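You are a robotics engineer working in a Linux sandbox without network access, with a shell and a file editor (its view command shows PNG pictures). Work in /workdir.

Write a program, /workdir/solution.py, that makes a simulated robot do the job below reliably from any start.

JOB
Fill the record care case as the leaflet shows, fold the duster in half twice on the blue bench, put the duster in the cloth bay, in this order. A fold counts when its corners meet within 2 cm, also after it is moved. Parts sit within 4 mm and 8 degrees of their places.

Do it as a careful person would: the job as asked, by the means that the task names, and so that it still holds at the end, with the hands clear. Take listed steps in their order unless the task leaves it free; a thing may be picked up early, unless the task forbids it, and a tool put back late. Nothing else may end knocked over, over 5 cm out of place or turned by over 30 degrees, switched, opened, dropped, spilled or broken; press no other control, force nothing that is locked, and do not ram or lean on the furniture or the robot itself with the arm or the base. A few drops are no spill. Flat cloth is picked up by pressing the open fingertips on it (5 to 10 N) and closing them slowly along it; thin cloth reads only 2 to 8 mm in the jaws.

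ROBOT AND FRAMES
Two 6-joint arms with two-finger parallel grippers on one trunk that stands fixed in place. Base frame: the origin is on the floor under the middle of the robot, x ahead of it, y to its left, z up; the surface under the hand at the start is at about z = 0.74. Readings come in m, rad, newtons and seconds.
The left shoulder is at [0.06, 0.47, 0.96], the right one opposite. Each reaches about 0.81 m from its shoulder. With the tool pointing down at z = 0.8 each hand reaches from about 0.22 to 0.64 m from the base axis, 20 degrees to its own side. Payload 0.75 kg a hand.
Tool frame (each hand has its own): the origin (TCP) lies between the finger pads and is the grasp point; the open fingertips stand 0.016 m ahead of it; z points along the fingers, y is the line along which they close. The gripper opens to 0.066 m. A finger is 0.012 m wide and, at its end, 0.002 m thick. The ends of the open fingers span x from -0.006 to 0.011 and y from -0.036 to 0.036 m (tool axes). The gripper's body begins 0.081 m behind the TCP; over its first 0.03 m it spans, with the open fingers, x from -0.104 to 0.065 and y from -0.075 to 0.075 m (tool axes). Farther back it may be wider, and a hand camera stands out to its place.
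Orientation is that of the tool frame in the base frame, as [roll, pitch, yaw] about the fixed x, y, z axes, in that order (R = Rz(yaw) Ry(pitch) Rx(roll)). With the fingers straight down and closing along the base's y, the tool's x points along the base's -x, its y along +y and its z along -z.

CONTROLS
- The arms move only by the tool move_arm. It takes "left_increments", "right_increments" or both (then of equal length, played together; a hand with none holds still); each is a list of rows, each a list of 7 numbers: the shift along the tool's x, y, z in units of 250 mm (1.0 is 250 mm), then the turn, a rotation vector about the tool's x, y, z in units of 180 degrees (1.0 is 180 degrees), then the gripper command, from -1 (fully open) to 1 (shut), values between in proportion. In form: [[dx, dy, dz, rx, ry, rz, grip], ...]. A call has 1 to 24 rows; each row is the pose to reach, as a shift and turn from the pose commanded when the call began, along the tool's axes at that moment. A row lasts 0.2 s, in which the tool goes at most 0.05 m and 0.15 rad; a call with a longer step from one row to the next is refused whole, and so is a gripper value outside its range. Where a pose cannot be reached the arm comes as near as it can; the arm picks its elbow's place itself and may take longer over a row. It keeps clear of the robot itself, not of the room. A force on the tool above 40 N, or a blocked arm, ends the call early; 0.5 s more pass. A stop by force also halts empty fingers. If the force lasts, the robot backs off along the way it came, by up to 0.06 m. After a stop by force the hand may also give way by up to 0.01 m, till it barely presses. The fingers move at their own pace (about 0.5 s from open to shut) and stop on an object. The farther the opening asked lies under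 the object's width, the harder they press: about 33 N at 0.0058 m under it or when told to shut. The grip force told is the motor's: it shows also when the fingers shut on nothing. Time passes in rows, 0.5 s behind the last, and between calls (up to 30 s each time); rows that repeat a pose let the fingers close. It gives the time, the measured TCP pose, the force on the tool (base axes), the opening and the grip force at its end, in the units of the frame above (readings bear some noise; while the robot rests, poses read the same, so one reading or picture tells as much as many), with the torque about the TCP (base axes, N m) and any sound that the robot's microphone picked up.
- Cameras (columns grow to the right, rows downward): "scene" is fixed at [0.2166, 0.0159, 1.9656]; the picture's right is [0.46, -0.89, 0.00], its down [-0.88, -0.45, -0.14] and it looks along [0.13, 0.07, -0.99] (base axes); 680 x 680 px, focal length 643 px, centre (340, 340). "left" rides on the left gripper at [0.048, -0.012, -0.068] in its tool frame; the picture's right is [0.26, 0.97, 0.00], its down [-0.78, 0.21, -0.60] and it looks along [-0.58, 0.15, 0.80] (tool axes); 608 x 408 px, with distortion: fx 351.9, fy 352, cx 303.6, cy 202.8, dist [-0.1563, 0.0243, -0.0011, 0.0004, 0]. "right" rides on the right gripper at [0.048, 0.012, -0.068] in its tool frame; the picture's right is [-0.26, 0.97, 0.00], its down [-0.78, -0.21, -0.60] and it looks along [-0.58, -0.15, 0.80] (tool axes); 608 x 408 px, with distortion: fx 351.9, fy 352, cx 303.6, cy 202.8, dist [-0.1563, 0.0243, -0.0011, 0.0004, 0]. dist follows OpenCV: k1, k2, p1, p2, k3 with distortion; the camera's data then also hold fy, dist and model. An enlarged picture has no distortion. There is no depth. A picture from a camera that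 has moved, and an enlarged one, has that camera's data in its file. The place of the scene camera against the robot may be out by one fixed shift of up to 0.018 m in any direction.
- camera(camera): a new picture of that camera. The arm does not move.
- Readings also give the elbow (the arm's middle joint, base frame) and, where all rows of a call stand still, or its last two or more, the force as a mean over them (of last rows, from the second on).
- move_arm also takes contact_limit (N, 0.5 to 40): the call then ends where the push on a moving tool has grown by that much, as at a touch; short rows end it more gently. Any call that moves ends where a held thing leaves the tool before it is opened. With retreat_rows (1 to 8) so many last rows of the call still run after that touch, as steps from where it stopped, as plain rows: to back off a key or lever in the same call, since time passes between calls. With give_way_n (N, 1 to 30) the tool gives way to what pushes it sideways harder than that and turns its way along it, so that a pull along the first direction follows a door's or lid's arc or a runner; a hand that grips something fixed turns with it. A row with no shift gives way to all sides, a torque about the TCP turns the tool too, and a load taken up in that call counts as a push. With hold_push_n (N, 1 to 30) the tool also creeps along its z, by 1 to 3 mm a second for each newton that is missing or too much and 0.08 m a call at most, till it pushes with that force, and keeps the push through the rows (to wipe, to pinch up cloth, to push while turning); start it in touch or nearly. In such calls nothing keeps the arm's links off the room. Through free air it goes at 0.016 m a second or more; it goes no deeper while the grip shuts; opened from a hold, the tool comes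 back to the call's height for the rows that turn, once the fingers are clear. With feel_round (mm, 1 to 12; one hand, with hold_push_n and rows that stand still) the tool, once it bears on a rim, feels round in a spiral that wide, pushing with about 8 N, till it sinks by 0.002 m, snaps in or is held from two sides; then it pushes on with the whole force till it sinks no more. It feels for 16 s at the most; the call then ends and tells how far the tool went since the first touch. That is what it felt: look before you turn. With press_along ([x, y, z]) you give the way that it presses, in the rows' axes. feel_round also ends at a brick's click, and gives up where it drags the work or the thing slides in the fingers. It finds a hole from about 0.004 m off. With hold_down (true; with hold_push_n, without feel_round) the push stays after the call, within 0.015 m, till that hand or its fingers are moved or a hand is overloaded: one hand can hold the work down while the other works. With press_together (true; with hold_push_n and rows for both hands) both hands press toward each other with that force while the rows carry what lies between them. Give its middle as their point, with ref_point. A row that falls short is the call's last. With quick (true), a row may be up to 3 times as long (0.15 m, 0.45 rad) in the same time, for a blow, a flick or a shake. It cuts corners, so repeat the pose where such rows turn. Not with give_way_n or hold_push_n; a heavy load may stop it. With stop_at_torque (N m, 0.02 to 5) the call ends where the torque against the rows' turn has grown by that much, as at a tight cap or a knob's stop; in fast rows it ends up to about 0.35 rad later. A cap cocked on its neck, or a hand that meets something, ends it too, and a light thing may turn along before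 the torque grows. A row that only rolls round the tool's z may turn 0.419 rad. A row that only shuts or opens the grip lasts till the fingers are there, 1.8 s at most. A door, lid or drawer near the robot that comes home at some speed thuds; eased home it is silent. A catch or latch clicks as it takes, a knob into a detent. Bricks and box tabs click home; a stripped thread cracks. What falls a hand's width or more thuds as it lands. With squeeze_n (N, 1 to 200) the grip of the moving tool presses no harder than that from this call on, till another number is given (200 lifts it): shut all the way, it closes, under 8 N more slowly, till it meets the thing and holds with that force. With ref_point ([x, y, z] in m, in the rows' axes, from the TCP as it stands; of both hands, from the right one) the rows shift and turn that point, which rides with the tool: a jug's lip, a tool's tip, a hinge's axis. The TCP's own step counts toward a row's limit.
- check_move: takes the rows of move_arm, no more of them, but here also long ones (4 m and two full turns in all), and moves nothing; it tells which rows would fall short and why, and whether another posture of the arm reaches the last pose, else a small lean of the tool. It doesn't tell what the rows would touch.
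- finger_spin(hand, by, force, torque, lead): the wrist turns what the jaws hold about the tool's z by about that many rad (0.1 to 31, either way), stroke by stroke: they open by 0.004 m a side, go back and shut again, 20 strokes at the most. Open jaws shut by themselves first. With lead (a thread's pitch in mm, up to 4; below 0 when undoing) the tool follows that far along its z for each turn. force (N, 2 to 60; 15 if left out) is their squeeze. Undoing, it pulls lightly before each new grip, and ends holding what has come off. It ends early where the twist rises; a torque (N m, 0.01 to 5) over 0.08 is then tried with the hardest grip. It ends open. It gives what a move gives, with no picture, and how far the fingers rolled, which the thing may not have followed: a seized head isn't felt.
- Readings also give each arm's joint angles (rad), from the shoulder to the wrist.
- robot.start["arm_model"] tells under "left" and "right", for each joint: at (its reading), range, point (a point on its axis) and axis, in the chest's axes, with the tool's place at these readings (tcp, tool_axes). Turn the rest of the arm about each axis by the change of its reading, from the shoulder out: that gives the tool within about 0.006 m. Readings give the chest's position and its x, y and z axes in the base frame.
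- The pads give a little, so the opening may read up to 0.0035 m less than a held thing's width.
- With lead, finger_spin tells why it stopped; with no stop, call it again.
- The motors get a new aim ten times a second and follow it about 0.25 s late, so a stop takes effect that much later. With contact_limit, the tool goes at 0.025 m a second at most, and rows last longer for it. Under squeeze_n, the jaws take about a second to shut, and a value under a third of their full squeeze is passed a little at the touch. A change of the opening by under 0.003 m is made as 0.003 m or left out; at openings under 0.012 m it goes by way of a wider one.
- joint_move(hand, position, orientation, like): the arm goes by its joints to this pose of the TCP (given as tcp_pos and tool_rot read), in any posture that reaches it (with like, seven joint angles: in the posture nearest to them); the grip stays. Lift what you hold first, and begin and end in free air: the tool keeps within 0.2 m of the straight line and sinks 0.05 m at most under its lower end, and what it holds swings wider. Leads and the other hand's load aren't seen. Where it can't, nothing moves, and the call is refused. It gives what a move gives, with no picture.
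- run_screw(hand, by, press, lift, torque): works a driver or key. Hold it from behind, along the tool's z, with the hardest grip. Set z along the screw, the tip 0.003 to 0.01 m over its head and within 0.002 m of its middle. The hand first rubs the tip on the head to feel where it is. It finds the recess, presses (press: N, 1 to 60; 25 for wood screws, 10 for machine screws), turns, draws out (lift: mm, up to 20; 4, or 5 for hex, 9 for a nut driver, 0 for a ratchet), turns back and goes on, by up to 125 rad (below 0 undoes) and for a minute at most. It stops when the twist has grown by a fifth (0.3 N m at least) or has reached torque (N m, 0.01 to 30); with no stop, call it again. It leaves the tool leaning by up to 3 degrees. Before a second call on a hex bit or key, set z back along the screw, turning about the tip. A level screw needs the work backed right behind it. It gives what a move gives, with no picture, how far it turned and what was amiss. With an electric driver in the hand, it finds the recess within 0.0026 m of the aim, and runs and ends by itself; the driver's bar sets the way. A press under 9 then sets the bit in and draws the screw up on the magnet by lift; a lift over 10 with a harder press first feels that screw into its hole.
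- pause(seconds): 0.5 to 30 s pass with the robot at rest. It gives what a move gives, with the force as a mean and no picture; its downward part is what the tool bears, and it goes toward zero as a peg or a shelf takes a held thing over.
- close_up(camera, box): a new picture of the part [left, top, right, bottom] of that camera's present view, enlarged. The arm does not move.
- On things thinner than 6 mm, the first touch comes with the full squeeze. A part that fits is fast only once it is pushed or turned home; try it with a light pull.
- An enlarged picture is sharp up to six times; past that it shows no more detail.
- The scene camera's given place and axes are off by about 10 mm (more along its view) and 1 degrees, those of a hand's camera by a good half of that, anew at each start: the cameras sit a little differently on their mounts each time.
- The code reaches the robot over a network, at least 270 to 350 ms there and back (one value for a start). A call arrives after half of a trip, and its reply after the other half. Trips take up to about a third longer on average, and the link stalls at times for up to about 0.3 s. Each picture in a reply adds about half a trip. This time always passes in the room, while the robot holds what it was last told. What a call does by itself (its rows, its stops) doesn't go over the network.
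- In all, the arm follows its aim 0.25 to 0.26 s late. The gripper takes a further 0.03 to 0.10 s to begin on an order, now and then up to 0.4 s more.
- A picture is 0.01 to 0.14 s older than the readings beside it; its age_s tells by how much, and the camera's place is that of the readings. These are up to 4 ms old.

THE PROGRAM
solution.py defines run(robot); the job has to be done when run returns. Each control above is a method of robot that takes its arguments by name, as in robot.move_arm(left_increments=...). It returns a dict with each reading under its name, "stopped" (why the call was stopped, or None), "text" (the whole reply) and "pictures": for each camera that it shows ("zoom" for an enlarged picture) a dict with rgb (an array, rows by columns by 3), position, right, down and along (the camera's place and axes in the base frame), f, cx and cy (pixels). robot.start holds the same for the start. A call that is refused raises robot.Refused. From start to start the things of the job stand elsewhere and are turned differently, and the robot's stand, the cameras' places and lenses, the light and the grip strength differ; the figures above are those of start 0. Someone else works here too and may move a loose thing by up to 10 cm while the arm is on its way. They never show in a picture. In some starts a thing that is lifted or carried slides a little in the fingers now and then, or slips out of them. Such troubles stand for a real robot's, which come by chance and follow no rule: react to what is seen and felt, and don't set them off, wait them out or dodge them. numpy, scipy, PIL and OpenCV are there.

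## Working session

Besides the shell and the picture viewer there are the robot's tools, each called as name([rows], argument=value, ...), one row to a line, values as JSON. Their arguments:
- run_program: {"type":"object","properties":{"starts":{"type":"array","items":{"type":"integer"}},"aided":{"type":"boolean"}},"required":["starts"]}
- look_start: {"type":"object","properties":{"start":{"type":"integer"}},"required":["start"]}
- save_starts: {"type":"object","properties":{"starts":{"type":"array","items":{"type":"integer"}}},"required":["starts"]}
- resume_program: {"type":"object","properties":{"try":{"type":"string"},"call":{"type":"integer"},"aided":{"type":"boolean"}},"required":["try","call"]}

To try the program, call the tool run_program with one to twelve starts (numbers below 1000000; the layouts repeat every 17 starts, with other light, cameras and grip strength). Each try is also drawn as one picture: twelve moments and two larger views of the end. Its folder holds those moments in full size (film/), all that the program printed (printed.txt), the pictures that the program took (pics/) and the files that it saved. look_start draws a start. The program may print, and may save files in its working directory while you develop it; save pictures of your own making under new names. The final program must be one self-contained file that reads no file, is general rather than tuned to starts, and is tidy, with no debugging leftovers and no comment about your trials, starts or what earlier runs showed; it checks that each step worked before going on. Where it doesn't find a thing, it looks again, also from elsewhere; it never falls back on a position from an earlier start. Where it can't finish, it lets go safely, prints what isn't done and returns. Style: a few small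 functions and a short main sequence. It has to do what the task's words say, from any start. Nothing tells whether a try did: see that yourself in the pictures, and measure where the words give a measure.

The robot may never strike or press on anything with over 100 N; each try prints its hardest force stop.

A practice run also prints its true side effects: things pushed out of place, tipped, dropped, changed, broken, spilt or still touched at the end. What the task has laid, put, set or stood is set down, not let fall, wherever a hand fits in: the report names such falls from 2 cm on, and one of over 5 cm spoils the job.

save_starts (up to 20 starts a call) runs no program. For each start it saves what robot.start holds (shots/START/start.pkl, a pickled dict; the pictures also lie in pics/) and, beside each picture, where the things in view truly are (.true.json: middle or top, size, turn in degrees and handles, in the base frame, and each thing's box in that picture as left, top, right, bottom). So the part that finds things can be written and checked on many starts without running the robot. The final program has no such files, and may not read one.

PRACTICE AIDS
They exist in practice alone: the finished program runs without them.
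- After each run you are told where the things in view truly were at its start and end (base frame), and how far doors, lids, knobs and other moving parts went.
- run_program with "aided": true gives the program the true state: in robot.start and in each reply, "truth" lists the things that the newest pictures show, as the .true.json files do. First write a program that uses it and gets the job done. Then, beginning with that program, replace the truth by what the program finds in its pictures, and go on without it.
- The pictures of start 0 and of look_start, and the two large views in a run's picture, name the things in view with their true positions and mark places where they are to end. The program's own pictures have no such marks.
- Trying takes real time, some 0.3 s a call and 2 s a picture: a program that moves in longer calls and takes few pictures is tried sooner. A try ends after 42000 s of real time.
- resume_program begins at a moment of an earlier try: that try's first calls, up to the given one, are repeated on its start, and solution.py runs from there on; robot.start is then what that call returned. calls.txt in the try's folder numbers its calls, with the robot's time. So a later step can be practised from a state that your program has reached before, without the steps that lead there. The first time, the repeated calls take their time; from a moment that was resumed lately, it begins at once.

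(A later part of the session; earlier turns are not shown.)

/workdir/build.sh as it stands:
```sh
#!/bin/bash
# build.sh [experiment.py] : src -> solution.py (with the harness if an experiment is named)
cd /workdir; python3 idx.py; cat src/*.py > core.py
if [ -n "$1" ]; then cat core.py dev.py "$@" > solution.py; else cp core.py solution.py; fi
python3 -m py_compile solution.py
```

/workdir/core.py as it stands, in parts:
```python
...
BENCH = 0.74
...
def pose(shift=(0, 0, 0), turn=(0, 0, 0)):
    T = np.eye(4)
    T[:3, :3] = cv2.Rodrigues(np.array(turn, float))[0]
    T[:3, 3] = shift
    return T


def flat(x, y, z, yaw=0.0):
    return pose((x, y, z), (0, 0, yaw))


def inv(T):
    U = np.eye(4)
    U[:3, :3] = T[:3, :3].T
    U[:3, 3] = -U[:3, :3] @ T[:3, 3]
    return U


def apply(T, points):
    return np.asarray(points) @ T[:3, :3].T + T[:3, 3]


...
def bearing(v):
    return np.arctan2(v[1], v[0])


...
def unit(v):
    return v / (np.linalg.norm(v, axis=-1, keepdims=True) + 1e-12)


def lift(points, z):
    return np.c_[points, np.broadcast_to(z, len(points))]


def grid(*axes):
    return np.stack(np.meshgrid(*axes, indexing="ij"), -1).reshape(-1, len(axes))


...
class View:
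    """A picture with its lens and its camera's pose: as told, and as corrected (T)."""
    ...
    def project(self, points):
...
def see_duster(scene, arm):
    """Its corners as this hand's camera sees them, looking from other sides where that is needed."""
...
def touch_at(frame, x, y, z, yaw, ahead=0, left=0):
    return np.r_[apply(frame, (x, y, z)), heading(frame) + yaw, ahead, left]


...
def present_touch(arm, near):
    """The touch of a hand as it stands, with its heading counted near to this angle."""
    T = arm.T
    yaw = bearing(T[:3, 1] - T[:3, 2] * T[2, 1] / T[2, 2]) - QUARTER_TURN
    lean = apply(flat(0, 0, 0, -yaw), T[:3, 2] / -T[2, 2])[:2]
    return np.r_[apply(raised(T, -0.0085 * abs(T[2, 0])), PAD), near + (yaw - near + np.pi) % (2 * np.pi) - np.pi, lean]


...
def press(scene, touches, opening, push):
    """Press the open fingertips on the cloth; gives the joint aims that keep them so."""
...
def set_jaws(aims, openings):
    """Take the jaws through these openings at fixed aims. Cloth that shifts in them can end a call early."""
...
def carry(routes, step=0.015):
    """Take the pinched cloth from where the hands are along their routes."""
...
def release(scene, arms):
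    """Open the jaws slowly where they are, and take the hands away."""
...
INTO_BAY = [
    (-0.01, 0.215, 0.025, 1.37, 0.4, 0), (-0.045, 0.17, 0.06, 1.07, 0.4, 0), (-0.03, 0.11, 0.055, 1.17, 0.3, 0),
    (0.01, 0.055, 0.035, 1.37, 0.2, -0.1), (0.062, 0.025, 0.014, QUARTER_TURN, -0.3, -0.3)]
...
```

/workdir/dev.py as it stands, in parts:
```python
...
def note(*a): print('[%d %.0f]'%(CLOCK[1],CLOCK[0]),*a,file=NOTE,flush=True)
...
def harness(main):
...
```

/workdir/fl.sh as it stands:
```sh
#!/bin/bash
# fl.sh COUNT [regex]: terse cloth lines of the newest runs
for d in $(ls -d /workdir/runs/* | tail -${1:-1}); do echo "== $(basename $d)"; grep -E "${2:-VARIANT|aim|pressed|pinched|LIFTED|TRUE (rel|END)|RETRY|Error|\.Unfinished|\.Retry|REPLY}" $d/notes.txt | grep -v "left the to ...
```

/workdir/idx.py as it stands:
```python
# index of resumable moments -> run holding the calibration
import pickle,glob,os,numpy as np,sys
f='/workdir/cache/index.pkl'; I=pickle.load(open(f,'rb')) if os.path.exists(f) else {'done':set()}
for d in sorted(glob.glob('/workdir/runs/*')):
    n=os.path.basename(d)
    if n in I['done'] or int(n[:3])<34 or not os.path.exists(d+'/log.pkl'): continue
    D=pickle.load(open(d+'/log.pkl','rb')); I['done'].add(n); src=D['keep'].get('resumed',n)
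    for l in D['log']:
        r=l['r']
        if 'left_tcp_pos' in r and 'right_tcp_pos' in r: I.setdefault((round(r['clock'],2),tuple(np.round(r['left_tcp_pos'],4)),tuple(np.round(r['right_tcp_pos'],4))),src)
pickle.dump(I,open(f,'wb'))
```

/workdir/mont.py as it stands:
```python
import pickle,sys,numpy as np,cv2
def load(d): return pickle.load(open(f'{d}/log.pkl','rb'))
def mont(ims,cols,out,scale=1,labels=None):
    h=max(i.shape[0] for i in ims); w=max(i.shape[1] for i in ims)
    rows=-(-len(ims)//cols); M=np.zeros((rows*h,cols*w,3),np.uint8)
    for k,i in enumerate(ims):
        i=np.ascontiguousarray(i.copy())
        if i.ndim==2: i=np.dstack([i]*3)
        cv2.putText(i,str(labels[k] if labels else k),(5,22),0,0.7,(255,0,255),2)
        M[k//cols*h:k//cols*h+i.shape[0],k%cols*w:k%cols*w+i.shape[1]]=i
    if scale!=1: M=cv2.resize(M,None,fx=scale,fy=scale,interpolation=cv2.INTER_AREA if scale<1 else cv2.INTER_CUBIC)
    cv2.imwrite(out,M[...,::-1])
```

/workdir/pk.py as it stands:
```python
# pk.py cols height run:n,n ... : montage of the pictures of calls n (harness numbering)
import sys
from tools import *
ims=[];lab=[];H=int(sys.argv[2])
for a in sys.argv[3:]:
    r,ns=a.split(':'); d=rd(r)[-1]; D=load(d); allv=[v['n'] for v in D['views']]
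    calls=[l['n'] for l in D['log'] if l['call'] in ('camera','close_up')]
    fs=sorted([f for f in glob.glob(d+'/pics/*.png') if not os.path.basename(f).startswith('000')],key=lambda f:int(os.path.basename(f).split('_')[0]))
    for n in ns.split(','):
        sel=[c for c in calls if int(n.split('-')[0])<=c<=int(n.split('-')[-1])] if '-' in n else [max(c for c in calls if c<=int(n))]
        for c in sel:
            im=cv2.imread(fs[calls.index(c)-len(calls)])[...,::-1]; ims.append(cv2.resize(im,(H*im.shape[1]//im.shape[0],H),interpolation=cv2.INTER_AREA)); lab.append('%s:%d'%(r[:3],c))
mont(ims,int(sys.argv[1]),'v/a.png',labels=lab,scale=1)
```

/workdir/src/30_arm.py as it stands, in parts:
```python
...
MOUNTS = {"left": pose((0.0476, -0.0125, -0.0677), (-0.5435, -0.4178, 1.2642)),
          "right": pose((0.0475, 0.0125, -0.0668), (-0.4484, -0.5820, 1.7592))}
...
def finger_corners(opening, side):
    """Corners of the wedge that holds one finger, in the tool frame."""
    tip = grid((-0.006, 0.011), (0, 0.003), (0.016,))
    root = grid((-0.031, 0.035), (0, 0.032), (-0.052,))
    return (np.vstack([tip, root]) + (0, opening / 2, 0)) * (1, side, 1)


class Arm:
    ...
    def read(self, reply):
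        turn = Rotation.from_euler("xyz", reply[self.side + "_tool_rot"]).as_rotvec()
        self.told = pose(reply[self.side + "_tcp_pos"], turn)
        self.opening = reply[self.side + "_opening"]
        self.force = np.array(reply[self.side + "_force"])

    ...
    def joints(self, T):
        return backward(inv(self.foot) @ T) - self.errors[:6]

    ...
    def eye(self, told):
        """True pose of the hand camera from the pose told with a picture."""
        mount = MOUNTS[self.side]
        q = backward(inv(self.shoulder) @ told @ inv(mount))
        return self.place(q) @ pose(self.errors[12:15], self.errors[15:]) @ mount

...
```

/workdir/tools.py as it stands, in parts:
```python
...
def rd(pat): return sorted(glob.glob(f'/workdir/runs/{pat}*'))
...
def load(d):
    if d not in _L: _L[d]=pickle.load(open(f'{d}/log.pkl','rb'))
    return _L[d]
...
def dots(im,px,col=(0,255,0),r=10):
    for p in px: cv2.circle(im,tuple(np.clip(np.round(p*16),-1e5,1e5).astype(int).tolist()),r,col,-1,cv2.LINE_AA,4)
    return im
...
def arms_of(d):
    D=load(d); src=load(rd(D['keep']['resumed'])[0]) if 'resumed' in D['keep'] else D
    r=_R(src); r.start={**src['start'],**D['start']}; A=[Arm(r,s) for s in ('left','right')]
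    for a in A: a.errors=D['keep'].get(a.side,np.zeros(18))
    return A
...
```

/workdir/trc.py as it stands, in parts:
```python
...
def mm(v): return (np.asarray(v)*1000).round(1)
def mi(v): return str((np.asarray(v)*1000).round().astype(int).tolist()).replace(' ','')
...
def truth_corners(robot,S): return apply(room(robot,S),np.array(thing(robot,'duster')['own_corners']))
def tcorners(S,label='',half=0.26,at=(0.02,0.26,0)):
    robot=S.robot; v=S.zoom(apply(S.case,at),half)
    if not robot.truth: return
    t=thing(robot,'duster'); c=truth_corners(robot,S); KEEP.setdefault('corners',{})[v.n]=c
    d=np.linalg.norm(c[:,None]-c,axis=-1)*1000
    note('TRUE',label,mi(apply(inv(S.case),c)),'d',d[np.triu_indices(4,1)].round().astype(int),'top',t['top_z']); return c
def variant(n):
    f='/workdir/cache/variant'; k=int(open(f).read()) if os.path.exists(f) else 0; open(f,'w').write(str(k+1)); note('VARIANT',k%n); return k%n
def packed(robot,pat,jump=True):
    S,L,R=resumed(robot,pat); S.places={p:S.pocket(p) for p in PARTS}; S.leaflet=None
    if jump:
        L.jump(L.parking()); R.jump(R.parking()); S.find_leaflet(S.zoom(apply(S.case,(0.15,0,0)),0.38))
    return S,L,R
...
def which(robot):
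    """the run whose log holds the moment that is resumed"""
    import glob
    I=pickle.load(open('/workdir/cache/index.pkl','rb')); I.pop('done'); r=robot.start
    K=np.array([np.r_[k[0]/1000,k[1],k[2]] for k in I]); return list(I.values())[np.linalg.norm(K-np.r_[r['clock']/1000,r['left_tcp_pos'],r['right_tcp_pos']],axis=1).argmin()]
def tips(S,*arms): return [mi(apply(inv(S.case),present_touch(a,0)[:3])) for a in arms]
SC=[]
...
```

View /workdir/v/a.png

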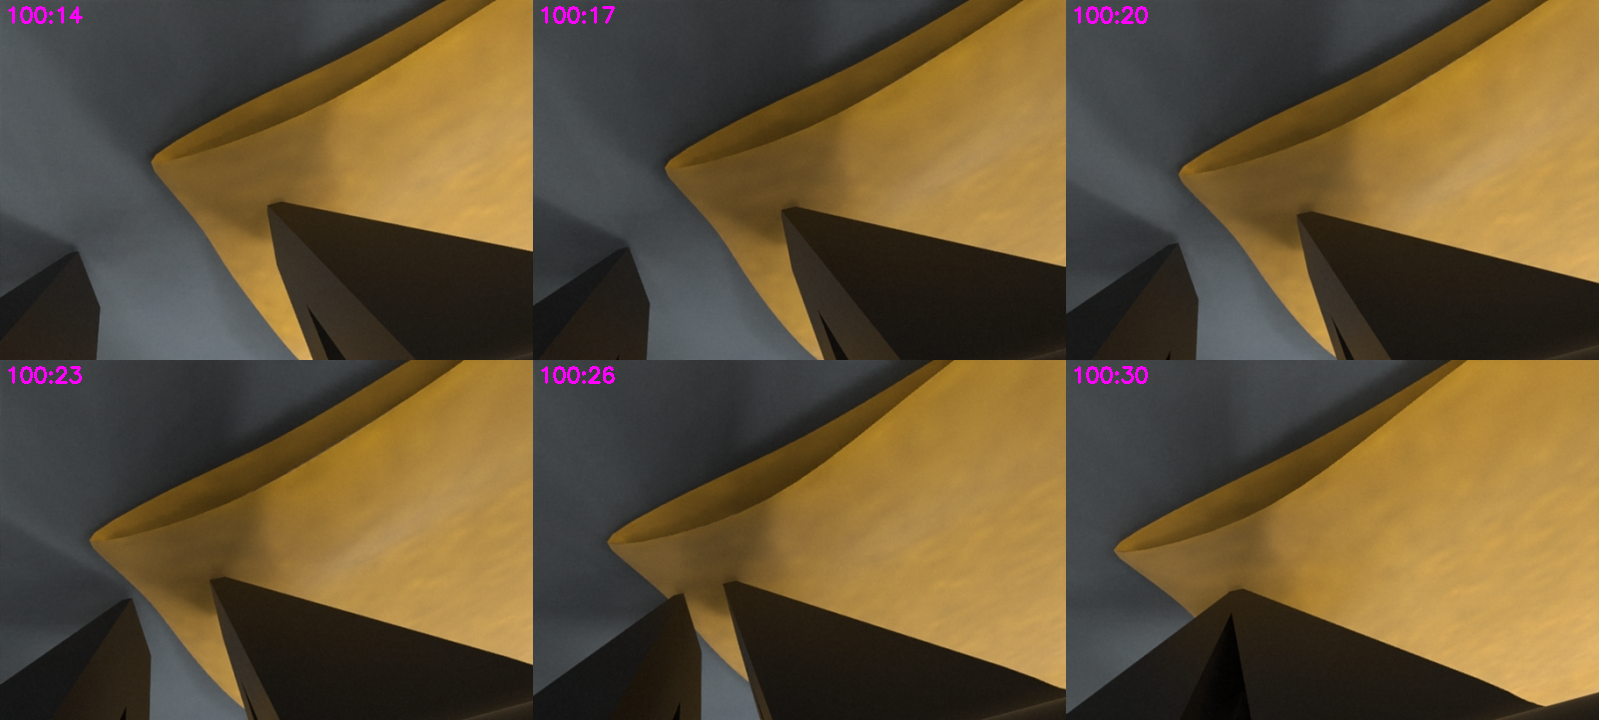

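```bash
cd /workdir
cat > e52.py <<'E'
def pinch2(scene, touches, opening, push, creep):
    aims = press(scene, touches, opening, push)
    ways = {arm: arm.joints(arm.T @ pose((0, creep * opening / 2, 0))) - arm.q for arm in aims}
    for k,share in enumerate(np.linspace(0.1, 1, 10)):
        if k%3==0: [scene.robot.close_up(camera=a.side,box=[200,0,500,225]) for a in touches]; note('pics',tips(scene,*touches),[(a.opening,a.force.round().tolist()) for a in touches])
        set_jaws({arm: aim + share * ways[arm] for arm, aim in aims.items()}, [opening * (1 - share)]+[0]*(k==9))
    carry({arm: [present_touch(arm, touch[3]) + (0, 0, 0.01, 0, 0, 0)] for arm, touch in touches.items()}, 0.004)
    note('pinched',[(a.side[0],mm(a.opening).item()) for a in touches])
def main(robot):
    S,L,R=packed(robot,which(robot)); SC.append(S); V=variant(2)
    corners = see_duster(S, R); o=0.036
    across, inward = unit(corners[2] - corners[1]), unit(corners[0] - corners[1])
    turn=(0.2,0.7)[V]; yaw=bearing(across)-turn; ahead,left=flat(0,0,0,yaw)[:3,:2].T
    outer=corners[1]+((0.010*across+0.006*inward),(0.006*across+0.009*inward))[V]
    pinch2(S, {R: np.r_[outer+o/2*left+0.007*ahead, yaw, 0.3, 0.02]}, o, 20, 1)
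    route=[touch_at(S.case, *touch) for touch in INTO_BAY]
    for t in route:
        lean=apply(flat(0,0,0,turn),np.r_[t[4:],0])[:2]; t[3]-=turn; t[4:]=lean; t[:2]+=(-0.012,0.004)
    carry({R: route}); release(S,[R]); tcorners(S,'END',0.16,(0,0.06,0))
run=harness(main)
E
echo 0 > cache/variant; ./build.sh trc.py e52.py
```

```text
(no output)
```

resume_program(try="097_start7", call=322, aided=true)

```text
start 7: the program ran to its end; ended at 931 s after 40 calls; force stops 0; side effects: none; picture: runs/101_start7/film.png
truly, at the start (base frame, m): wash bottle middle [0.683, -0.301, 0.788], turned -70.0 degrees; stylus fluid bottle middle [0.623, -0.301, 0.771], turned -59.0 degrees; stylus brush middle [0.65, -0.492, 0.761], turned -99.0 degrees; record weight middle [0.635, -0.212, 0.762], turned -78.0 degrees; single adapter middle [0.541, -0.311, 0.754], turned -95.0 degrees; bubble level middle [0.613, -0.451, 0.753], turned -89.0 degrees; record brush middle [0.543, -0.22, 0.755], turned -88.0 degrees; spare stylus pod middle [0.684, -0.413, 0.756], turned -61.0 degrees; duster middle [0.47, 0.071, 0.742], its own corners [[0.301, 0.19, 0.741], [0.341, -0.085, 0.741], [0.637, -0.054, 0.741], [0.594, 0.238, 0.741]], 98% lying open; blue bench top [0.625, -0.1, 0.74], turned -90.0 degrees; cloth bay top [0.4, -0.271, 0.746], turned -90.0 degrees; record care case middle [0.4, -0.355, 0.755], turned -90.0 degrees
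truly, at the end (base frame, m): wash bottle middle [0.466, -0.4, 0.794], turned -130.0 degrees; stylus fluid bottle middle [0.468, -0.457, 0.777], turned -89.0 degrees; stylus brush middle [0.467, -0.508, 0.767], turned 171.0 degrees; record weight middle [0.401, -0.404, 0.768], turned 11.0 degrees; single adapter middle [0.401, -0.464, 0.76], turned -155.0 degrees; bubble level middle [0.401, -0.513, 0.759], turned -149.0 degrees; record brush middle [0.334, -0.426, 0.761], turned 90.0 degrees; spare stylus pod middle [0.335, -0.51, 0.762], turned 1.0 degrees; duster middle [0.396, -0.275, 0.749], its own corners [[0.337, -0.189, 0.747], [0.328, -0.21, 0.749], [0.325, -0.209, 0.748], [0.334, -0.191, 0.747]], 27% lying open; blue bench top [0.625, -0.1, 0.74], turned -90.0 degrees; cloth bay top [0.4, -0.271, 0.746], turned -90.0 degrees
```

resume_program(try="097_start7", call=322, aided=true)

```text
start 7: the program ran to its end; ended at 937 s after 39 calls; force stops 0; side effects: none; picture: runs/102_start7/film.png
truly, at the start (base frame, m): wash bottle middle [0.683, -0.301, 0.788], turned -70.0 degrees; stylus fluid bottle middle [0.623, -0.301, 0.771], turned -59.0 degrees; stylus brush middle [0.65, -0.492, 0.761], turned -99.0 degrees; record weight middle [0.635, -0.212, 0.762], turned -78.0 degrees; single adapter middle [0.541, -0.311, 0.754], turned -95.0 degrees; bubble level middle [0.613, -0.451, 0.753], turned -89.0 degrees; record brush middle [0.543, -0.22, 0.755], turned -88.0 degrees; spare stylus pod middle [0.684, -0.413, 0.756], turned -61.0 degrees; duster middle [0.47, 0.071, 0.742], its own corners [[0.301, 0.19, 0.741], [0.341, -0.085, 0.741], [0.637, -0.054, 0.741], [0.594, 0.238, 0.741]], 98% lying open; blue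 bench top [0.625, -0.1, 0.74], turned -90.0 degrees; cloth bay top [0.4, -0.271, 0.746], turned -90.0 degrees; record care case middle [0.4, -0.355, 0.755], turned -90.0 degrees
truly, at the end (base frame, m): wash bottle middle [0.466, -0.4, 0.794], turned -130.0 degrees; stylus fluid bottle middle [0.468, -0.457, 0.777], turned -89.0 degrees; stylus brush middle [0.467, -0.508, 0.767], turned 171.0 degrees; record weight middle [0.401, -0.404, 0.768], turned 11.0 degrees; single adapter middle [0.401, -0.464, 0.76], turned -155.0 degrees; bubble level middle [0.401, -0.513, 0.759], turned -149.0 degrees; record brush middle [0.334, -0.426, 0.761], turned 90.0 degrees; spare stylus pod middle [0.335, -0.51, 0.762], turned 1.0 degrees; duster middle [0.4, -0.286, 0.749], its own corners [[0.341, -0.208, 0.747], [0.332, -0.217, 0.75], [0.334, -0.21, 0.748], [0.338, -0.209, 0.747]], 25% lying open; blue bench top [0.625, -0.1, 0.74], turned -90.0 degrees; cloth bay top [0.4, -0.271, 0.746], turned -90.0 degrees
```

```bash
cd /workdir && ./fl.sh 2 'VAR|pics|pressed|pinched|END|Err|REPLY|\.Retry' && python3 pk.py 5 280 101:12-32,99 102:12-32,99
```

```text
== 101_start7
3 VARIANT 0
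12 pressed [r [0,1,3] roll 0.023 lean 0.46 23.0]
13 pics [[5,451,3]] [0.0359 [-4.0 -8.0 23.0]]
17 pics [[1,453,3]] [0.0244 [11.0 14.0 22.0]]
22 pics [[-1,454,3]] [0.0158 [11.0 14.0 22.0]]
27 pics [[-1,452,3]] [0.0053 [1.0 -2.0 23.0]]
30 pinched [r 2.9]
40 TRUE END [[-63,166,7],[-72,145,9],[-75,146,8],[-66,164,7]] d [23 23 4 3 20 20] top 0.763
== 102_start7
3 VARIANT 1
12 pressed [r [1,2,3] roll 0.022 lean 0.46 20.0]
13 pics [[10,454,3]] [0.0359 [-8.0 -14.0 20.0]]
17 pics [[5,457,3]] [0.0251 [4.0 7.0 22.0]]
21 pics [[2,460,3]] [0.0141 [-6.0 -11.0 20.0]]
26 pics [[0,462,3]] [0.0042 [4.0 6.0 22.0]]
29 pinched [r 2.4]
39 TRUE END [[-59,147,7],[-68,138,10],[-66,145,8],[-62,146,7]] d [13 7 3 8 10 4] top 0.773
```

View /workdir/v/a.png

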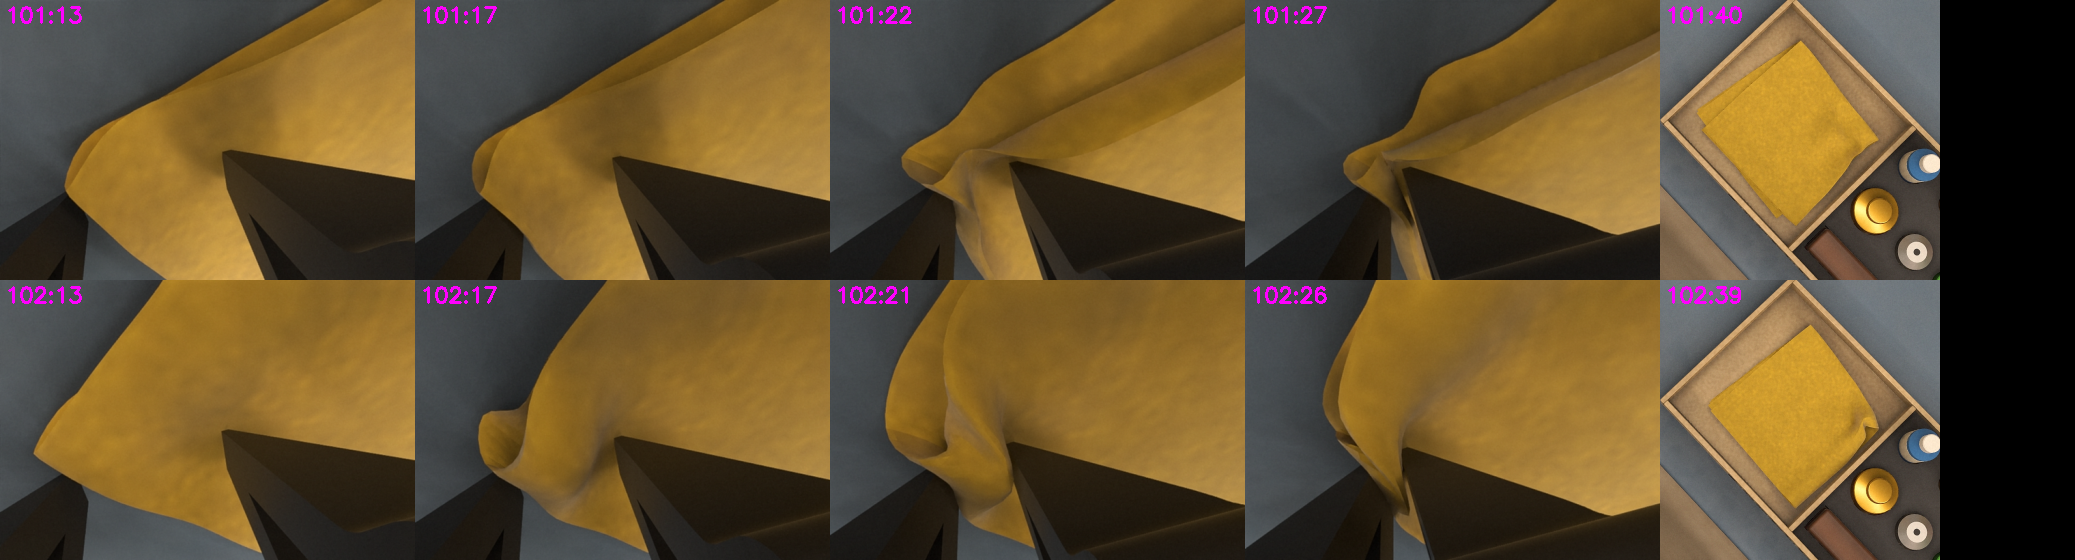

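```bash
cd /workdir
python3 - <<'E'
s=open('/workdir/e52.py').read()
s=s[:s.index('def main')].replace("if k%3==0:","if k in(0,5,9):").replace("; note('pics',tips(scene,*touches),[(a.opening,a.force.round().tolist()) for a in touches])","")+'''
def main(robot):
    S,L,R=packed(robot,which(robot)); SC.append(S); tcorners(S,'q')
    corners = (see_duster(S, L)+see_duster(S, R))/2; o=0.036
    left=unit(corners[3]-corners[1]); yaw=bearing(left)-np.pi/2; ahead=flat(0,0,0,yaw)[:3,0]; turn=np.pi/4
    pinch2(S, {R: np.r_[corners[1]+(0.012+o/2)*left+0.006*ahead, yaw, 0.3, 0.02]}, o, 20, 1)
    robot.camera(camera='scene'); note('TRUE rel',mi(apply(inv(S.case),truth_corners(robot,S))))
    route=[touch_at(S.case, *touch) for touch in INTO_BAY]
    for t in route:
        lean=apply(flat(0,0,0,turn),np.r_[t[4:],0])[:2]; t[3]-=turn; t[4:]=lean; t[:2]+=(-0.014,0.008)
    carry({R: route}); release(S,[R]); tcorners(S,'END',0.16,(0,0.06,0))
run=harness(main)
'''
open('/workdir/e53.py','w').write(s)
E
./build.sh trc.py e53.py
```

```text
(no output)
```

resume_program(try="097_start7", call=322, aided=true)

```text
start 7: the program ran to its end; ended at 946 s after 49 calls; force stops 0; side effects: none; picture: runs/103_start7/film.png
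truly, at the start (base frame, m): wash bottle middle [0.683, -0.301, 0.788], turned -70.0 degrees; stylus fluid bottle middle [0.623, -0.301, 0.771], turned -59.0 degrees; stylus brush middle [0.65, -0.492, 0.761], turned -99.0 degrees; record weight middle [0.635, -0.212, 0.762], turned -78.0 degrees; single adapter middle [0.541, -0.311, 0.754], turned -95.0 degrees; bubble level middle [0.613, -0.451, 0.753], turned -89.0 degrees; record brush middle [0.543, -0.22, 0.755], turned -88.0 degrees; spare stylus pod middle [0.684, -0.413, 0.756], turned -61.0 degrees; duster middle [0.47, 0.071, 0.742], its own corners [[0.301, 0.19, 0.741], [0.341, -0.085, 0.741], [0.637, -0.054, 0.741], [0.594, 0.238, 0.741]], 98% lying open; blue bench top [0.625, -0.1, 0.74], turned -90.0 degrees; cloth bay top [0.4, -0.271, 0.746], turned -90.0 degrees; record care case middle [0.4, -0.355, 0.755], turned -90.0 degrees
truly, at the end (base frame, m): wash bottle middle [0.466, -0.4, 0.794], turned -130.0 degrees; stylus fluid bottle middle [0.468, -0.457, 0.777], turned -89.0 degrees; stylus brush middle [0.467, -0.508, 0.767], turned 171.0 degrees; record weight middle [0.401, -0.404, 0.768], turned 11.0 degrees; single adapter middle [0.401, -0.464, 0.76], turned -155.0 degrees; bubble level middle [0.401, -0.513, 0.759], turned -149.0 degrees; record brush middle [0.334, -0.426, 0.761], turned 90.0 degrees; spare stylus pod middle [0.335, -0.51, 0.762], turned 1.0 degrees; duster middle [0.404, -0.258, 0.749], its own corners [[0.371, -0.176, 0.778], [0.352, -0.19, 0.755], [0.353, -0.18, 0.763], [0.368, -0.177, 0.779]], 27% lying open; blue bench top [0.625, -0.1, 0.74], turned -90.0 degrees; cloth bay top [0.4, -0.271, 0.746], turned -90.0 degrees
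```

resume_program(try="096_start8", call=346, aided=true)

```text
start 8: the program ran to its end; ended at 1014 s after 45 calls; force stops 0; side effects: none; picture: runs/104_start8/film.png
truly, at the start (base frame, m): wash bottle middle [0.616, -0.142, 0.788], turned -70.0 degrees; stylus fluid bottle middle [0.6, -0.244, 0.771], turned -57.0 degrees; stylus brush middle [0.507, -0.371, 0.761], turned -93.0 degrees; record weight middle [0.55, -0.088, 0.762], turned -85.0 degrees; single adapter middle [0.551, -0.167, 0.754], turned -82.0 degrees; bubble level middle [0.548, -0.248, 0.753], turned -85.0 degrees; record brush middle [0.567, 0.009, 0.755], turned -91.0 degrees; spare stylus pod middle [0.62, -0.322, 0.756], turned -108.0 degrees; duster middle [0.47, 0.271, 0.742], its own corners [[0.301, 0.39, 0.741], [0.341, 0.115, 0.741], [0.637, 0.146, 0.741], [0.594, 0.438, 0.741]], 98% lying open; blue bench top [0.625, 0.1, 0.74], turned -90.0 degrees; cloth bay top [0.4, -0.071, 0.746], turned -90.0 degrees; record care case middle [0.4, -0.155, 0.755], turned -90.0 degrees
truly, at the end (base frame, m): wash bottle middle [0.466, -0.2, 0.794], turned -100.0 degrees; stylus fluid bottle middle [0.467, -0.256, 0.777], turned -58.0 degrees; stylus brush middle [0.465, -0.309, 0.767], turned 58.0 degrees; record weight middle [0.4, -0.204, 0.768], turned -40.0 degrees; single adapter middle [0.399, -0.263, 0.76], turned -21.0 degrees; bubble level middle [0.4, -0.312, 0.759], turned 5.0 degrees; record brush middle [0.334, -0.225, 0.761], turned 90.0 degrees; spare stylus pod middle [0.334, -0.309, 0.762], turned 90.0 degrees; duster middle [0.396, -0.08, 0.749], its own corners [[0.333, -0.002, 0.747], [0.329, -0.01, 0.75], [0.325, -0.01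, 0.749], [0.331, -0.002, 0.748]], 25% lying open; blue bench top [0.625, 0.1, 0.74], turned -90.0 degrees; cloth bay top [0.4, -0.071, 0.746], turned -90.0 degrees
```

resume_program(try="098_start3", call=334, aided=true)

```text
start 3: the program ran to its end; ended at 962 s after 47 calls; force stops 0; side effects: none; picture: runs/105_start3/film.png
truly, at the start (base frame, m): wash bottle middle [0.613, -0.144, 0.788], turned -91.0 degrees; stylus fluid bottle middle [0.612, -0.245, 0.771], turned -79.0 degrees; stylus brush middle [0.549, -0.333, 0.761], turned -105.0 degrees; record weight middle [0.571, -0.071, 0.762], turned -89.0 degrees; single adapter middle [0.557, -0.194, 0.754], turned -79.0 degrees; bubble level middle [0.56, -0.271, 0.753], turned -114.0 degrees; record brush middle [0.599, 0.037, 0.755], turned -92.0 degrees; spare stylus pod middle [0.618, -0.326, 0.756], turned -89.0 degrees; duster middle [0.47, 0.271, 0.742], its own corners [[0.301, 0.39, 0.741], [0.341, 0.115, 0.741], [0.637, 0.146, 0.741], [0.594, 0.438, 0.741]], 98% lying open; blue bench top [0.625, 0.1, 0.74], turned -90.0 degrees; cloth bay top [0.4, -0.071, 0.746], turned -90.0 degrees; record care case middle [0.4, -0.155, 0.755], turned -90.0 degrees
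truly, at the end (base frame, m): wash bottle middle [0.465, -0.201, 0.794], turned -45.0 degrees; stylus fluid bottle middle [0.466, -0.256, 0.777], turned -79.0 degrees; stylus brush middle [0.466, -0.309, 0.767], turned -14.0 degrees; record weight middle [0.401, -0.204, 0.768], turned -43.0 degrees; single adapter middle [0.401, -0.265, 0.76], turned 12.0 degrees; bubble level middle [0.399, -0.314, 0.759], turned -24.0 degrees; record brush middle [0.334, -0.224, 0.761], turned 90.0 degrees; spare stylus pod middle [0.334, -0.308, 0.762], turned -180.0 degrees; duster middle [0.402, -0.056, 0.75], its own corners [[0.372, 0.024, 0.781], [0.352, 0.011, 0.755], [0.354, 0.022, 0.766], [0.369, 0.023, 0.782]], 26% lying open; blue bench top [0.625, 0.1, 0.74], turned -90.0 degrees; cloth bay top [0.4, -0.071, 0.746], turned -90.0 degrees
```

resume_program(try="099_start2", call=403, aided=true)

```text
start 2: the program ran to its end; ended at 1169 s after 47 calls; force stops 0; side effects: none; picture: runs/106_start2/film.png
truly, at the start (base frame, m): wash bottle middle [0.595, -0.103, 0.788], turned -98.0 degrees; stylus fluid bottle middle [0.651, -0.128, 0.771], turned -69.0 degrees; stylus brush middle [0.581, -0.349, 0.761], turned -61.0 degrees; record weight middle [0.64, -0.028, 0.762], turned -97.0 degrees; single adapter middle [0.561, -0.18, 0.754], turned -74.0 degrees; bubble level middle [0.638, -0.187, 0.753], turned -108.0 degrees; record brush middle [0.568, 0.007, 0.755], turned -88.0 degrees; spare stylus pod middle [0.586, -0.261, 0.756], turned -70.0 degrees; duster middle [0.47, 0.271, 0.742], its own corners [[0.301, 0.39, 0.741], [0.341, 0.115, 0.741], [0.637, 0.146, 0.741], [0.594, 0.438, 0.741]], 98% lying open; blue bench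 top [0.625, 0.1, 0.74], turned -90.0 degrees; cloth bay top [0.4, -0.071, 0.746], turned -90.0 degrees; record care case middle [0.4, -0.155, 0.755], turned -90.0 degrees
truly, at the end (base frame, m): wash bottle middle [0.467, -0.199, 0.794], turned -97.0 degrees; stylus fluid bottle middle [0.467, -0.255, 0.777], turned -129.0 degrees; stylus brush middle [0.468, -0.307, 0.767], turned -16.0 degrees; record weight middle [0.402, -0.203, 0.768], turned -97.0 degrees; single adapter middle [0.401, -0.264, 0.76], turned -12.0 degrees; bubble level middle [0.401, -0.312, 0.759], turned 133.0 degrees; record brush middle [0.335, -0.225, 0.761], turned -89.0 degrees; spare stylus pod middle [0.335, -0.308, 0.762], turned 0.0 degrees; duster middle [0.402, -0.072, 0.75], its own corners [[0.358, 0.019, 0.747], [0.341, 0.006, 0.749], [0.344, 0.009, 0.748], [0.344, 0.004, 0.747]], 25% lying open; blue bench top [0.625, 0.1, 0.74], turned -90.0 degrees; cloth bay top [0.401, -0.07, 0.746], turned -90.0 degrees
```

```bash
cd /workdir && ./fl.sh 4 'see|pressed|pinched|TRUE|Err|REPLY|\.Retry' && python3 pk.py 5 230 103:19-35,99 104:19-35,99 105:19-35,99 106:19-35,99
```

```text
== 103_start7
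4 TRUE q [[-128,569,1],[-131,571,3],[-130,573,2],[-130,568,1]] d [4 5 2 2 4 5] top 0.754
10 see l [[-131,423],[22,430],[19,578],[-132,574]] spans [[154,151],[151,148]] off [[4,-5],[1,-3],[2,-1],[2,-6]]
16 see r [[-129,421],[28,430],[23,580],[-130,575]] spans [[157,153],[154,150]] off [[2,-6],[-1,-4],[0,-2],[0,-7]]
19 pressed [r [1,1,3] roll 0.016 lean 0.46 22.0]
38 pinched [r 1.8]
39 TRUE rel [[-122,572,1],[-120,570,3],[-123,573,2],[-123,570,1]]
48 TRUE released [[-29,179,38],[-48,165,15],[-47,175,23],[-32,178,39]] d [33 24 3 13 32 22] top 0.779
49 TRUE END [[-29,179,38],[-48,165,15],[-47,175,23],[-32,178,39]] d [33 24 3 13 32 22] top 0.779
== 104_start8
4 TRUE q [[-127,383,1],[-130,383,4],[-130,386,3],[-127,384,2]] d [4 5 1 3 4 4] top 0.754
10 see l [[-131,235],[23,236],[24,386],[-129,385]] spans [[154,153],[149,151]] off [[2,-2],[-1,-2],[-1,1],[2,-1]]
16 see r [[-132,237],[25,238],[25,389],[-129,387]] spans [[156,153],[150,151]] off [[2,-4],[-1,-4],[-1,-1],[2,-3]]
19 pressed [r [1,0,3] roll 0.02 lean 0.49 20.0]
34 pinched [r 2.3]
35 TRUE rel [[-115,383,1],[-117,380,3],[-118,383,2],[-115,384,2]]
44 TRUE released [[-67,153,7],[-71,145,10],[-75,145,9],[-69,153,8]] d [ 9 11 2 4 8 10] top 0.769
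45 TRUE END [[-67,153,7],[-71,145,10],[-75,145,9],[-69,153,8]] d [ 9 11 2 4 8 10] top 0.769
== 105_start3
4 TRUE q [[-127,373,1],[-130,376,4],[-130,377,2],[-128,373,1]] d [5 5 1 2 5 5] top 0.755
10 see l [[-125,225],[29,237],[21,385],[-131,376]] spans [[154,152],[151,148]] off [[4,-3],[1,0],[1,1],[3,-3]]
16 see r [[-124,225],[31,241],[23,389],[-130,379]] spans [[155,153],[153,148]] off [[3,-6],[0,-3],[0,-2],[2,-6]]
19 pressed [r [2,1,3] roll 0.021 lean 0.52 20.0]
36 pinched [r 1.6]
37 TRUE rel [[-123,372,1],[-123,371,4],[-126,373,2],[-125,372,1]]
46 TRUE released [[-28,179,41],[-48,166,15],[-46,177,26],[-31,178,42]] d [35 24 3 16 34 22] top 0.782
47 TRUE END [[-28,179,41],[-48,166,15],[-46,177,26],[-31,178,42]] d [35 24 3 16 34 22] top 0.782
== 106_start2
4 TRUE q [[-128,359,1],[-132,363,2],[-134,363,1],[-132,350,1]] d [ 6 7 10 2 13 13] top 0.764
10 see l [[-117,211],[37,232],[19,382],[-133,365]] spans [[156,153],[155,151]] off [[5,-6],[1,-2],[-1,-2],[1,-15]]
16 see r [[-117,209],[43,243],[19,385],[-133,366]] spans [[163,153],[159,144]] off [[5,-7],[1,-3],[-1,-3],[1,-16]]
19 pressed [r [-1,2,3] roll 0.024 lean 0.49 19.0]
36 pinched [r 2.3]
37 TRUE rel [[-114,363,1],[-117,368,2],[-118,367,1],[-118,356,1]]
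46 TRUE released [[-43,173,7],[-60,160,9],[-57,163,8],[-57,158,7]] d [21 17 21 4 4 5] top 0.774
47 TRUE END [[-43,173,7],[-60,160,9],[-57,163,8],[-57,158,7]] d [21 17 21 4 4 5] top 0.774
```

View /workdir/v/a.png

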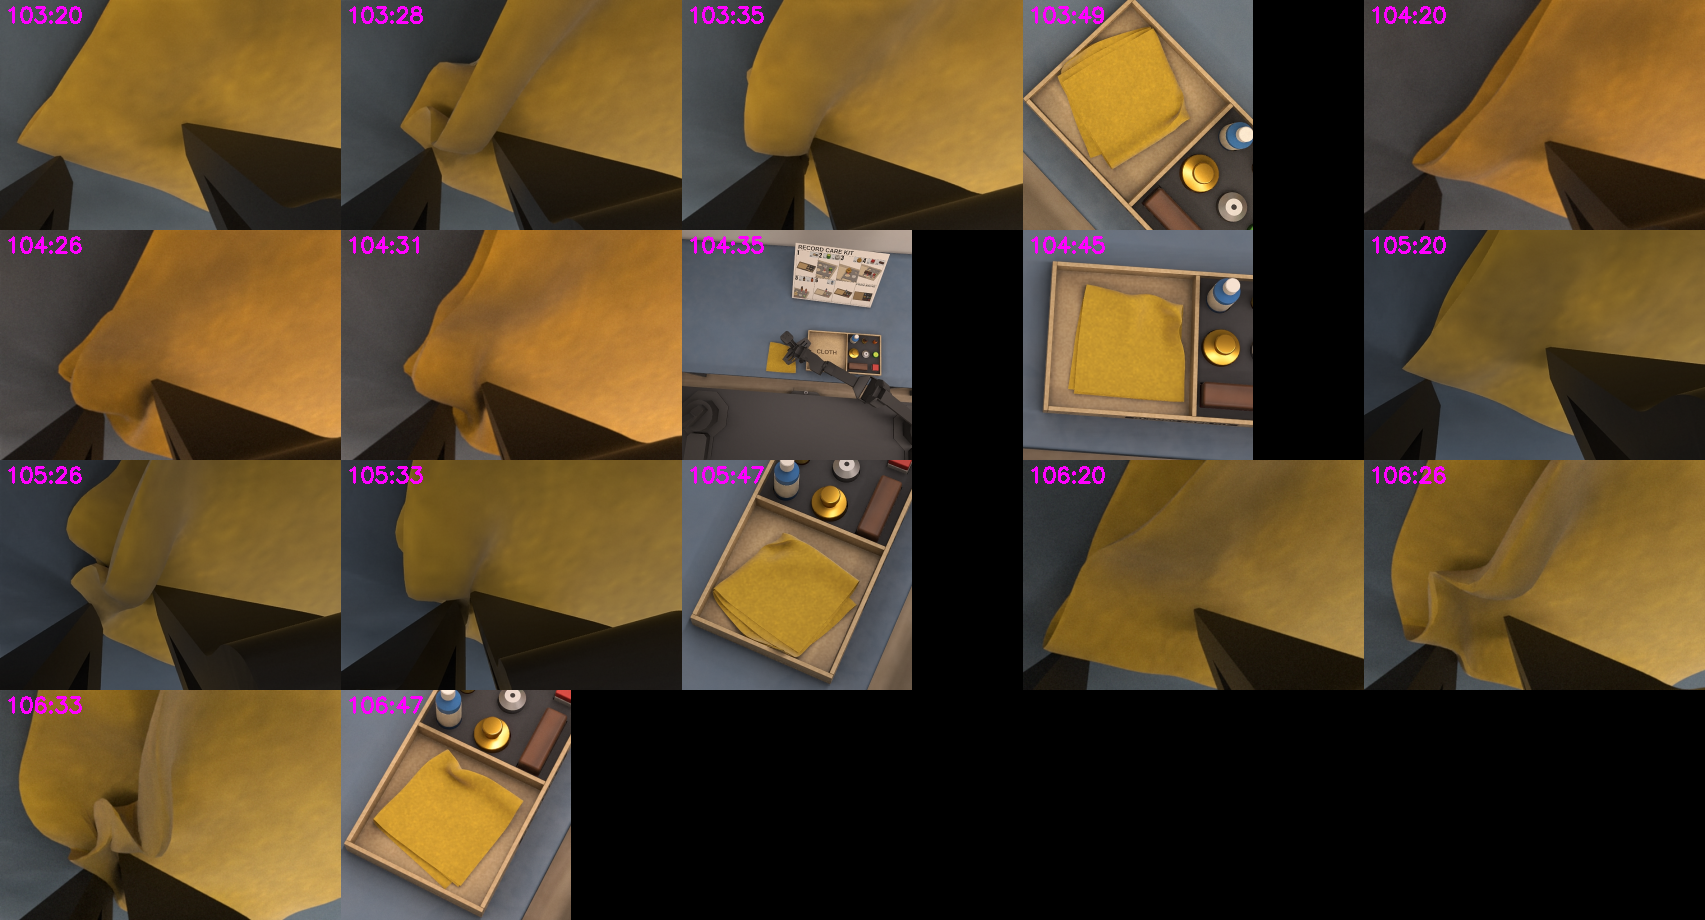

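```bash
cd /workdir
cat > t25.py <<'E'
from tools import *
ims=[]
for r,n in (('103',20),('104',20),('105',20),('106',20)):
    d=rd(r)[0]; D=load(d); L,R=arms_of(d); case=D['keep']['case']
    calls=[l['n'] for l in D['log'] if l['call'] in ('camera','close_up')]
    fs=sorted([f for f in glob.glob(d+'/pics/*.png') if not os.path.basename(f).startswith('000')],key=lambda f:int(os.path.basename(f).split('_')[0]))
    f=fs[calls.index(n)-len(calls)]; j=json.load(open(f[:-4]+'.json')); V=View(dict(j,rgb=cv2.imread(f)[...,::-1].copy()))
    rr=[l for l in D['log'] if l['n']==n-1][0]['r']; R.read(rr)
    told=R.told@MOUNTS['right']; V.T=R.eye(told)@inv(told)@V.told
    im=V.rgb.copy()
    for s in (-1,1): dots(im,V.project(apply(R.T,finger_corners(R.opening,s)[:4])),(255,0,0),50)
    t=present_touch(R,0); F=flat(*t[:2],BENCH,t[3]); dots(im,V.project(apply(F,lift(grid(np.arange(-0.03,0.011,0.01),np.arange(-0.04,0.021,0.01)),0.002))),(0,255,0),40); dots(im,V.project(apply(F,[[0,0,0.002]])),(0,0,255),70)
    ims.append(im); print(t[2]-BENCH, im.shape)
mont(ims,2,'v/a.png',scale=1)
E
python3 t25.py
```

```text
0.003034420618823197 (410, 608, 3)
0.0026108386908355596 (410, 608, 3)
0.0027609106951035356 (410, 608, 3)
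0.002587708846735093 (410, 608, 3)
```

View /workdir/v/a.png

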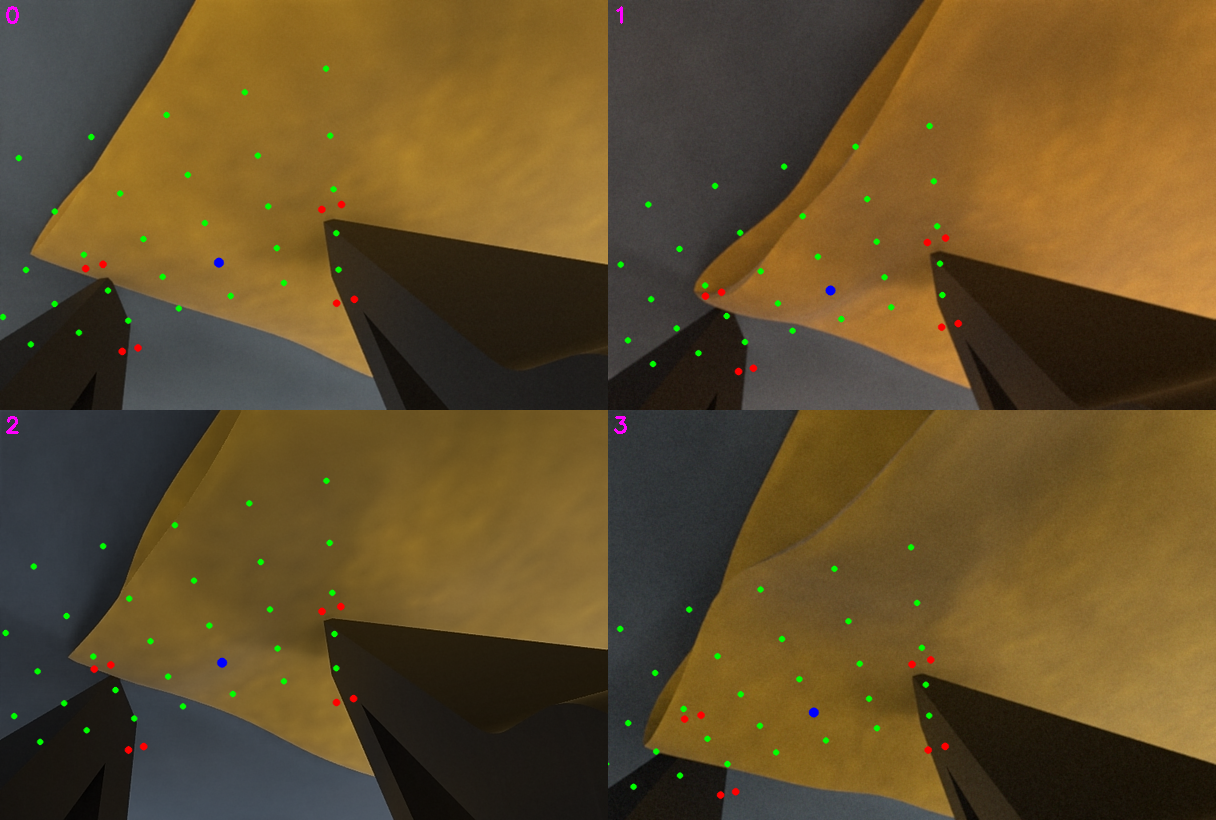

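```bash
cd /workdir
sed -i 's/(0.012+o\/2)\*left+0.006\*ahead/(0.017+o\/2)*left-0.002*ahead/; s/t\[:2\]+=(-0.014,0.008)/t[:2]+=(-0.016,0.008)/' e53.py && ./build.sh trc.py e53.py
```

```text
(no output)
```

resume_program(try="097_start7", call=322, aided=true)

```text
start 7: the program ran to its end; ended at 945 s after 48 calls; force stops 0; side effects: none; picture: runs/107_start7/film.png
truly, at the start (base frame, m): wash bottle middle [0.683, -0.301, 0.788], turned -70.0 degrees; stylus fluid bottle middle [0.623, -0.301, 0.771], turned -59.0 degrees; stylus brush middle [0.65, -0.492, 0.761], turned -99.0 degrees; record weight middle [0.635, -0.212, 0.762], turned -78.0 degrees; single adapter middle [0.541, -0.311, 0.754], turned -95.0 degrees; bubble level middle [0.613, -0.451, 0.753], turned -89.0 degrees; record brush middle [0.543, -0.22, 0.755], turned -88.0 degrees; spare stylus pod middle [0.684, -0.413, 0.756], turned -61.0 degrees; duster middle [0.47, 0.071, 0.742], its own corners [[0.301, 0.19, 0.741], [0.341, -0.085, 0.741], [0.637, -0.054, 0.741], [0.594, 0.238, 0.741]], 98% lying open; blue bench top [0.625, -0.1, 0.74], turned -90.0 degrees; cloth bay top [0.4, -0.271, 0.746], turned -90.0 degrees; record care case middle [0.4, -0.355, 0.755], turned -90.0 degrees
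truly, at the end (base frame, m): wash bottle middle [0.466, -0.4, 0.794], turned -130.0 degrees; stylus fluid bottle middle [0.468, -0.457, 0.777], turned -89.0 degrees; stylus brush middle [0.467, -0.508, 0.767], turned 171.0 degrees; record weight middle [0.401, -0.404, 0.768], turned 11.0 degrees; single adapter middle [0.401, -0.464, 0.76], turned -155.0 degrees; bubble level middle [0.401, -0.513, 0.759], turned -149.0 degrees; record brush middle [0.334, -0.426, 0.761], turned 90.0 degrees; spare stylus pod middle [0.335, -0.51, 0.762], turned 1.0 degrees; duster middle [0.387, -0.272, 0.749], its own corners [[0.332, -0.177, 0.758], [0.307, -0.234, 0.749], [0.306, -0.233, 0.748], [0.332, -0.178, 0.758]], 29% lying open; blue bench top [0.625, -0.1, 0.74], turned -90.0 degrees; cloth bay top [0.4, -0.271, 0.746], turned -90.0 degrees
```

resume_program(try="096_start8", call=346, aided=true)

```text
start 8: the program ran to its end; ended at 1021 s after 48 calls; force stops 0; side effects: none; picture: runs/108_start8/film.png
truly, at the start (base frame, m): wash bottle middle [0.616, -0.142, 0.788], turned -70.0 degrees; stylus fluid bottle middle [0.6, -0.244, 0.771], turned -57.0 degrees; stylus brush middle [0.507, -0.371, 0.761], turned -93.0 degrees; record weight middle [0.55, -0.088, 0.762], turned -85.0 degrees; single adapter middle [0.551, -0.167, 0.754], turned -82.0 degrees; bubble level middle [0.548, -0.248, 0.753], turned -85.0 degrees; record brush middle [0.567, 0.009, 0.755], turned -91.0 degrees; spare stylus pod middle [0.62, -0.322, 0.756], turned -108.0 degrees; duster middle [0.47, 0.271, 0.742], its own corners [[0.301, 0.39, 0.741], [0.341, 0.115, 0.741], [0.637, 0.146, 0.741], [0.594, 0.438, 0.741]], 98% lying open; blue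 bench top [0.625, 0.1, 0.74], turned -90.0 degrees; cloth bay top [0.4, -0.071, 0.746], turned -90.0 degrees; record care case middle [0.4, -0.155, 0.755], turned -90.0 degrees
truly, at the end (base frame, m): wash bottle middle [0.466, -0.2, 0.794], turned -100.0 degrees; stylus fluid bottle middle [0.467, -0.256, 0.777], turned -58.0 degrees; stylus brush middle [0.465, -0.309, 0.767], turned 58.0 degrees; record weight middle [0.4, -0.204, 0.768], turned -40.0 degrees; single adapter middle [0.399, -0.263, 0.76], turned -21.0 degrees; bubble level middle [0.4, -0.312, 0.759], turned 5.0 degrees; record brush middle [0.334, -0.225, 0.761], turned 90.0 degrees; spare stylus pod middle [0.334, -0.309, 0.762], turned 90.0 degrees; duster middle [0.388, -0.068, 0.75], its own corners [[0.336, 0.024, 0.771], [0.307, -0.034, 0.749], [0.308, -0.032, 0.748], [0.338, 0.024, 0.772]], 29% lying open; blue bench top [0.625, 0.1, 0.74], turned -90.0 degrees; cloth bay top [0.4, -0.071, 0.746], turned -90.0 degrees
```

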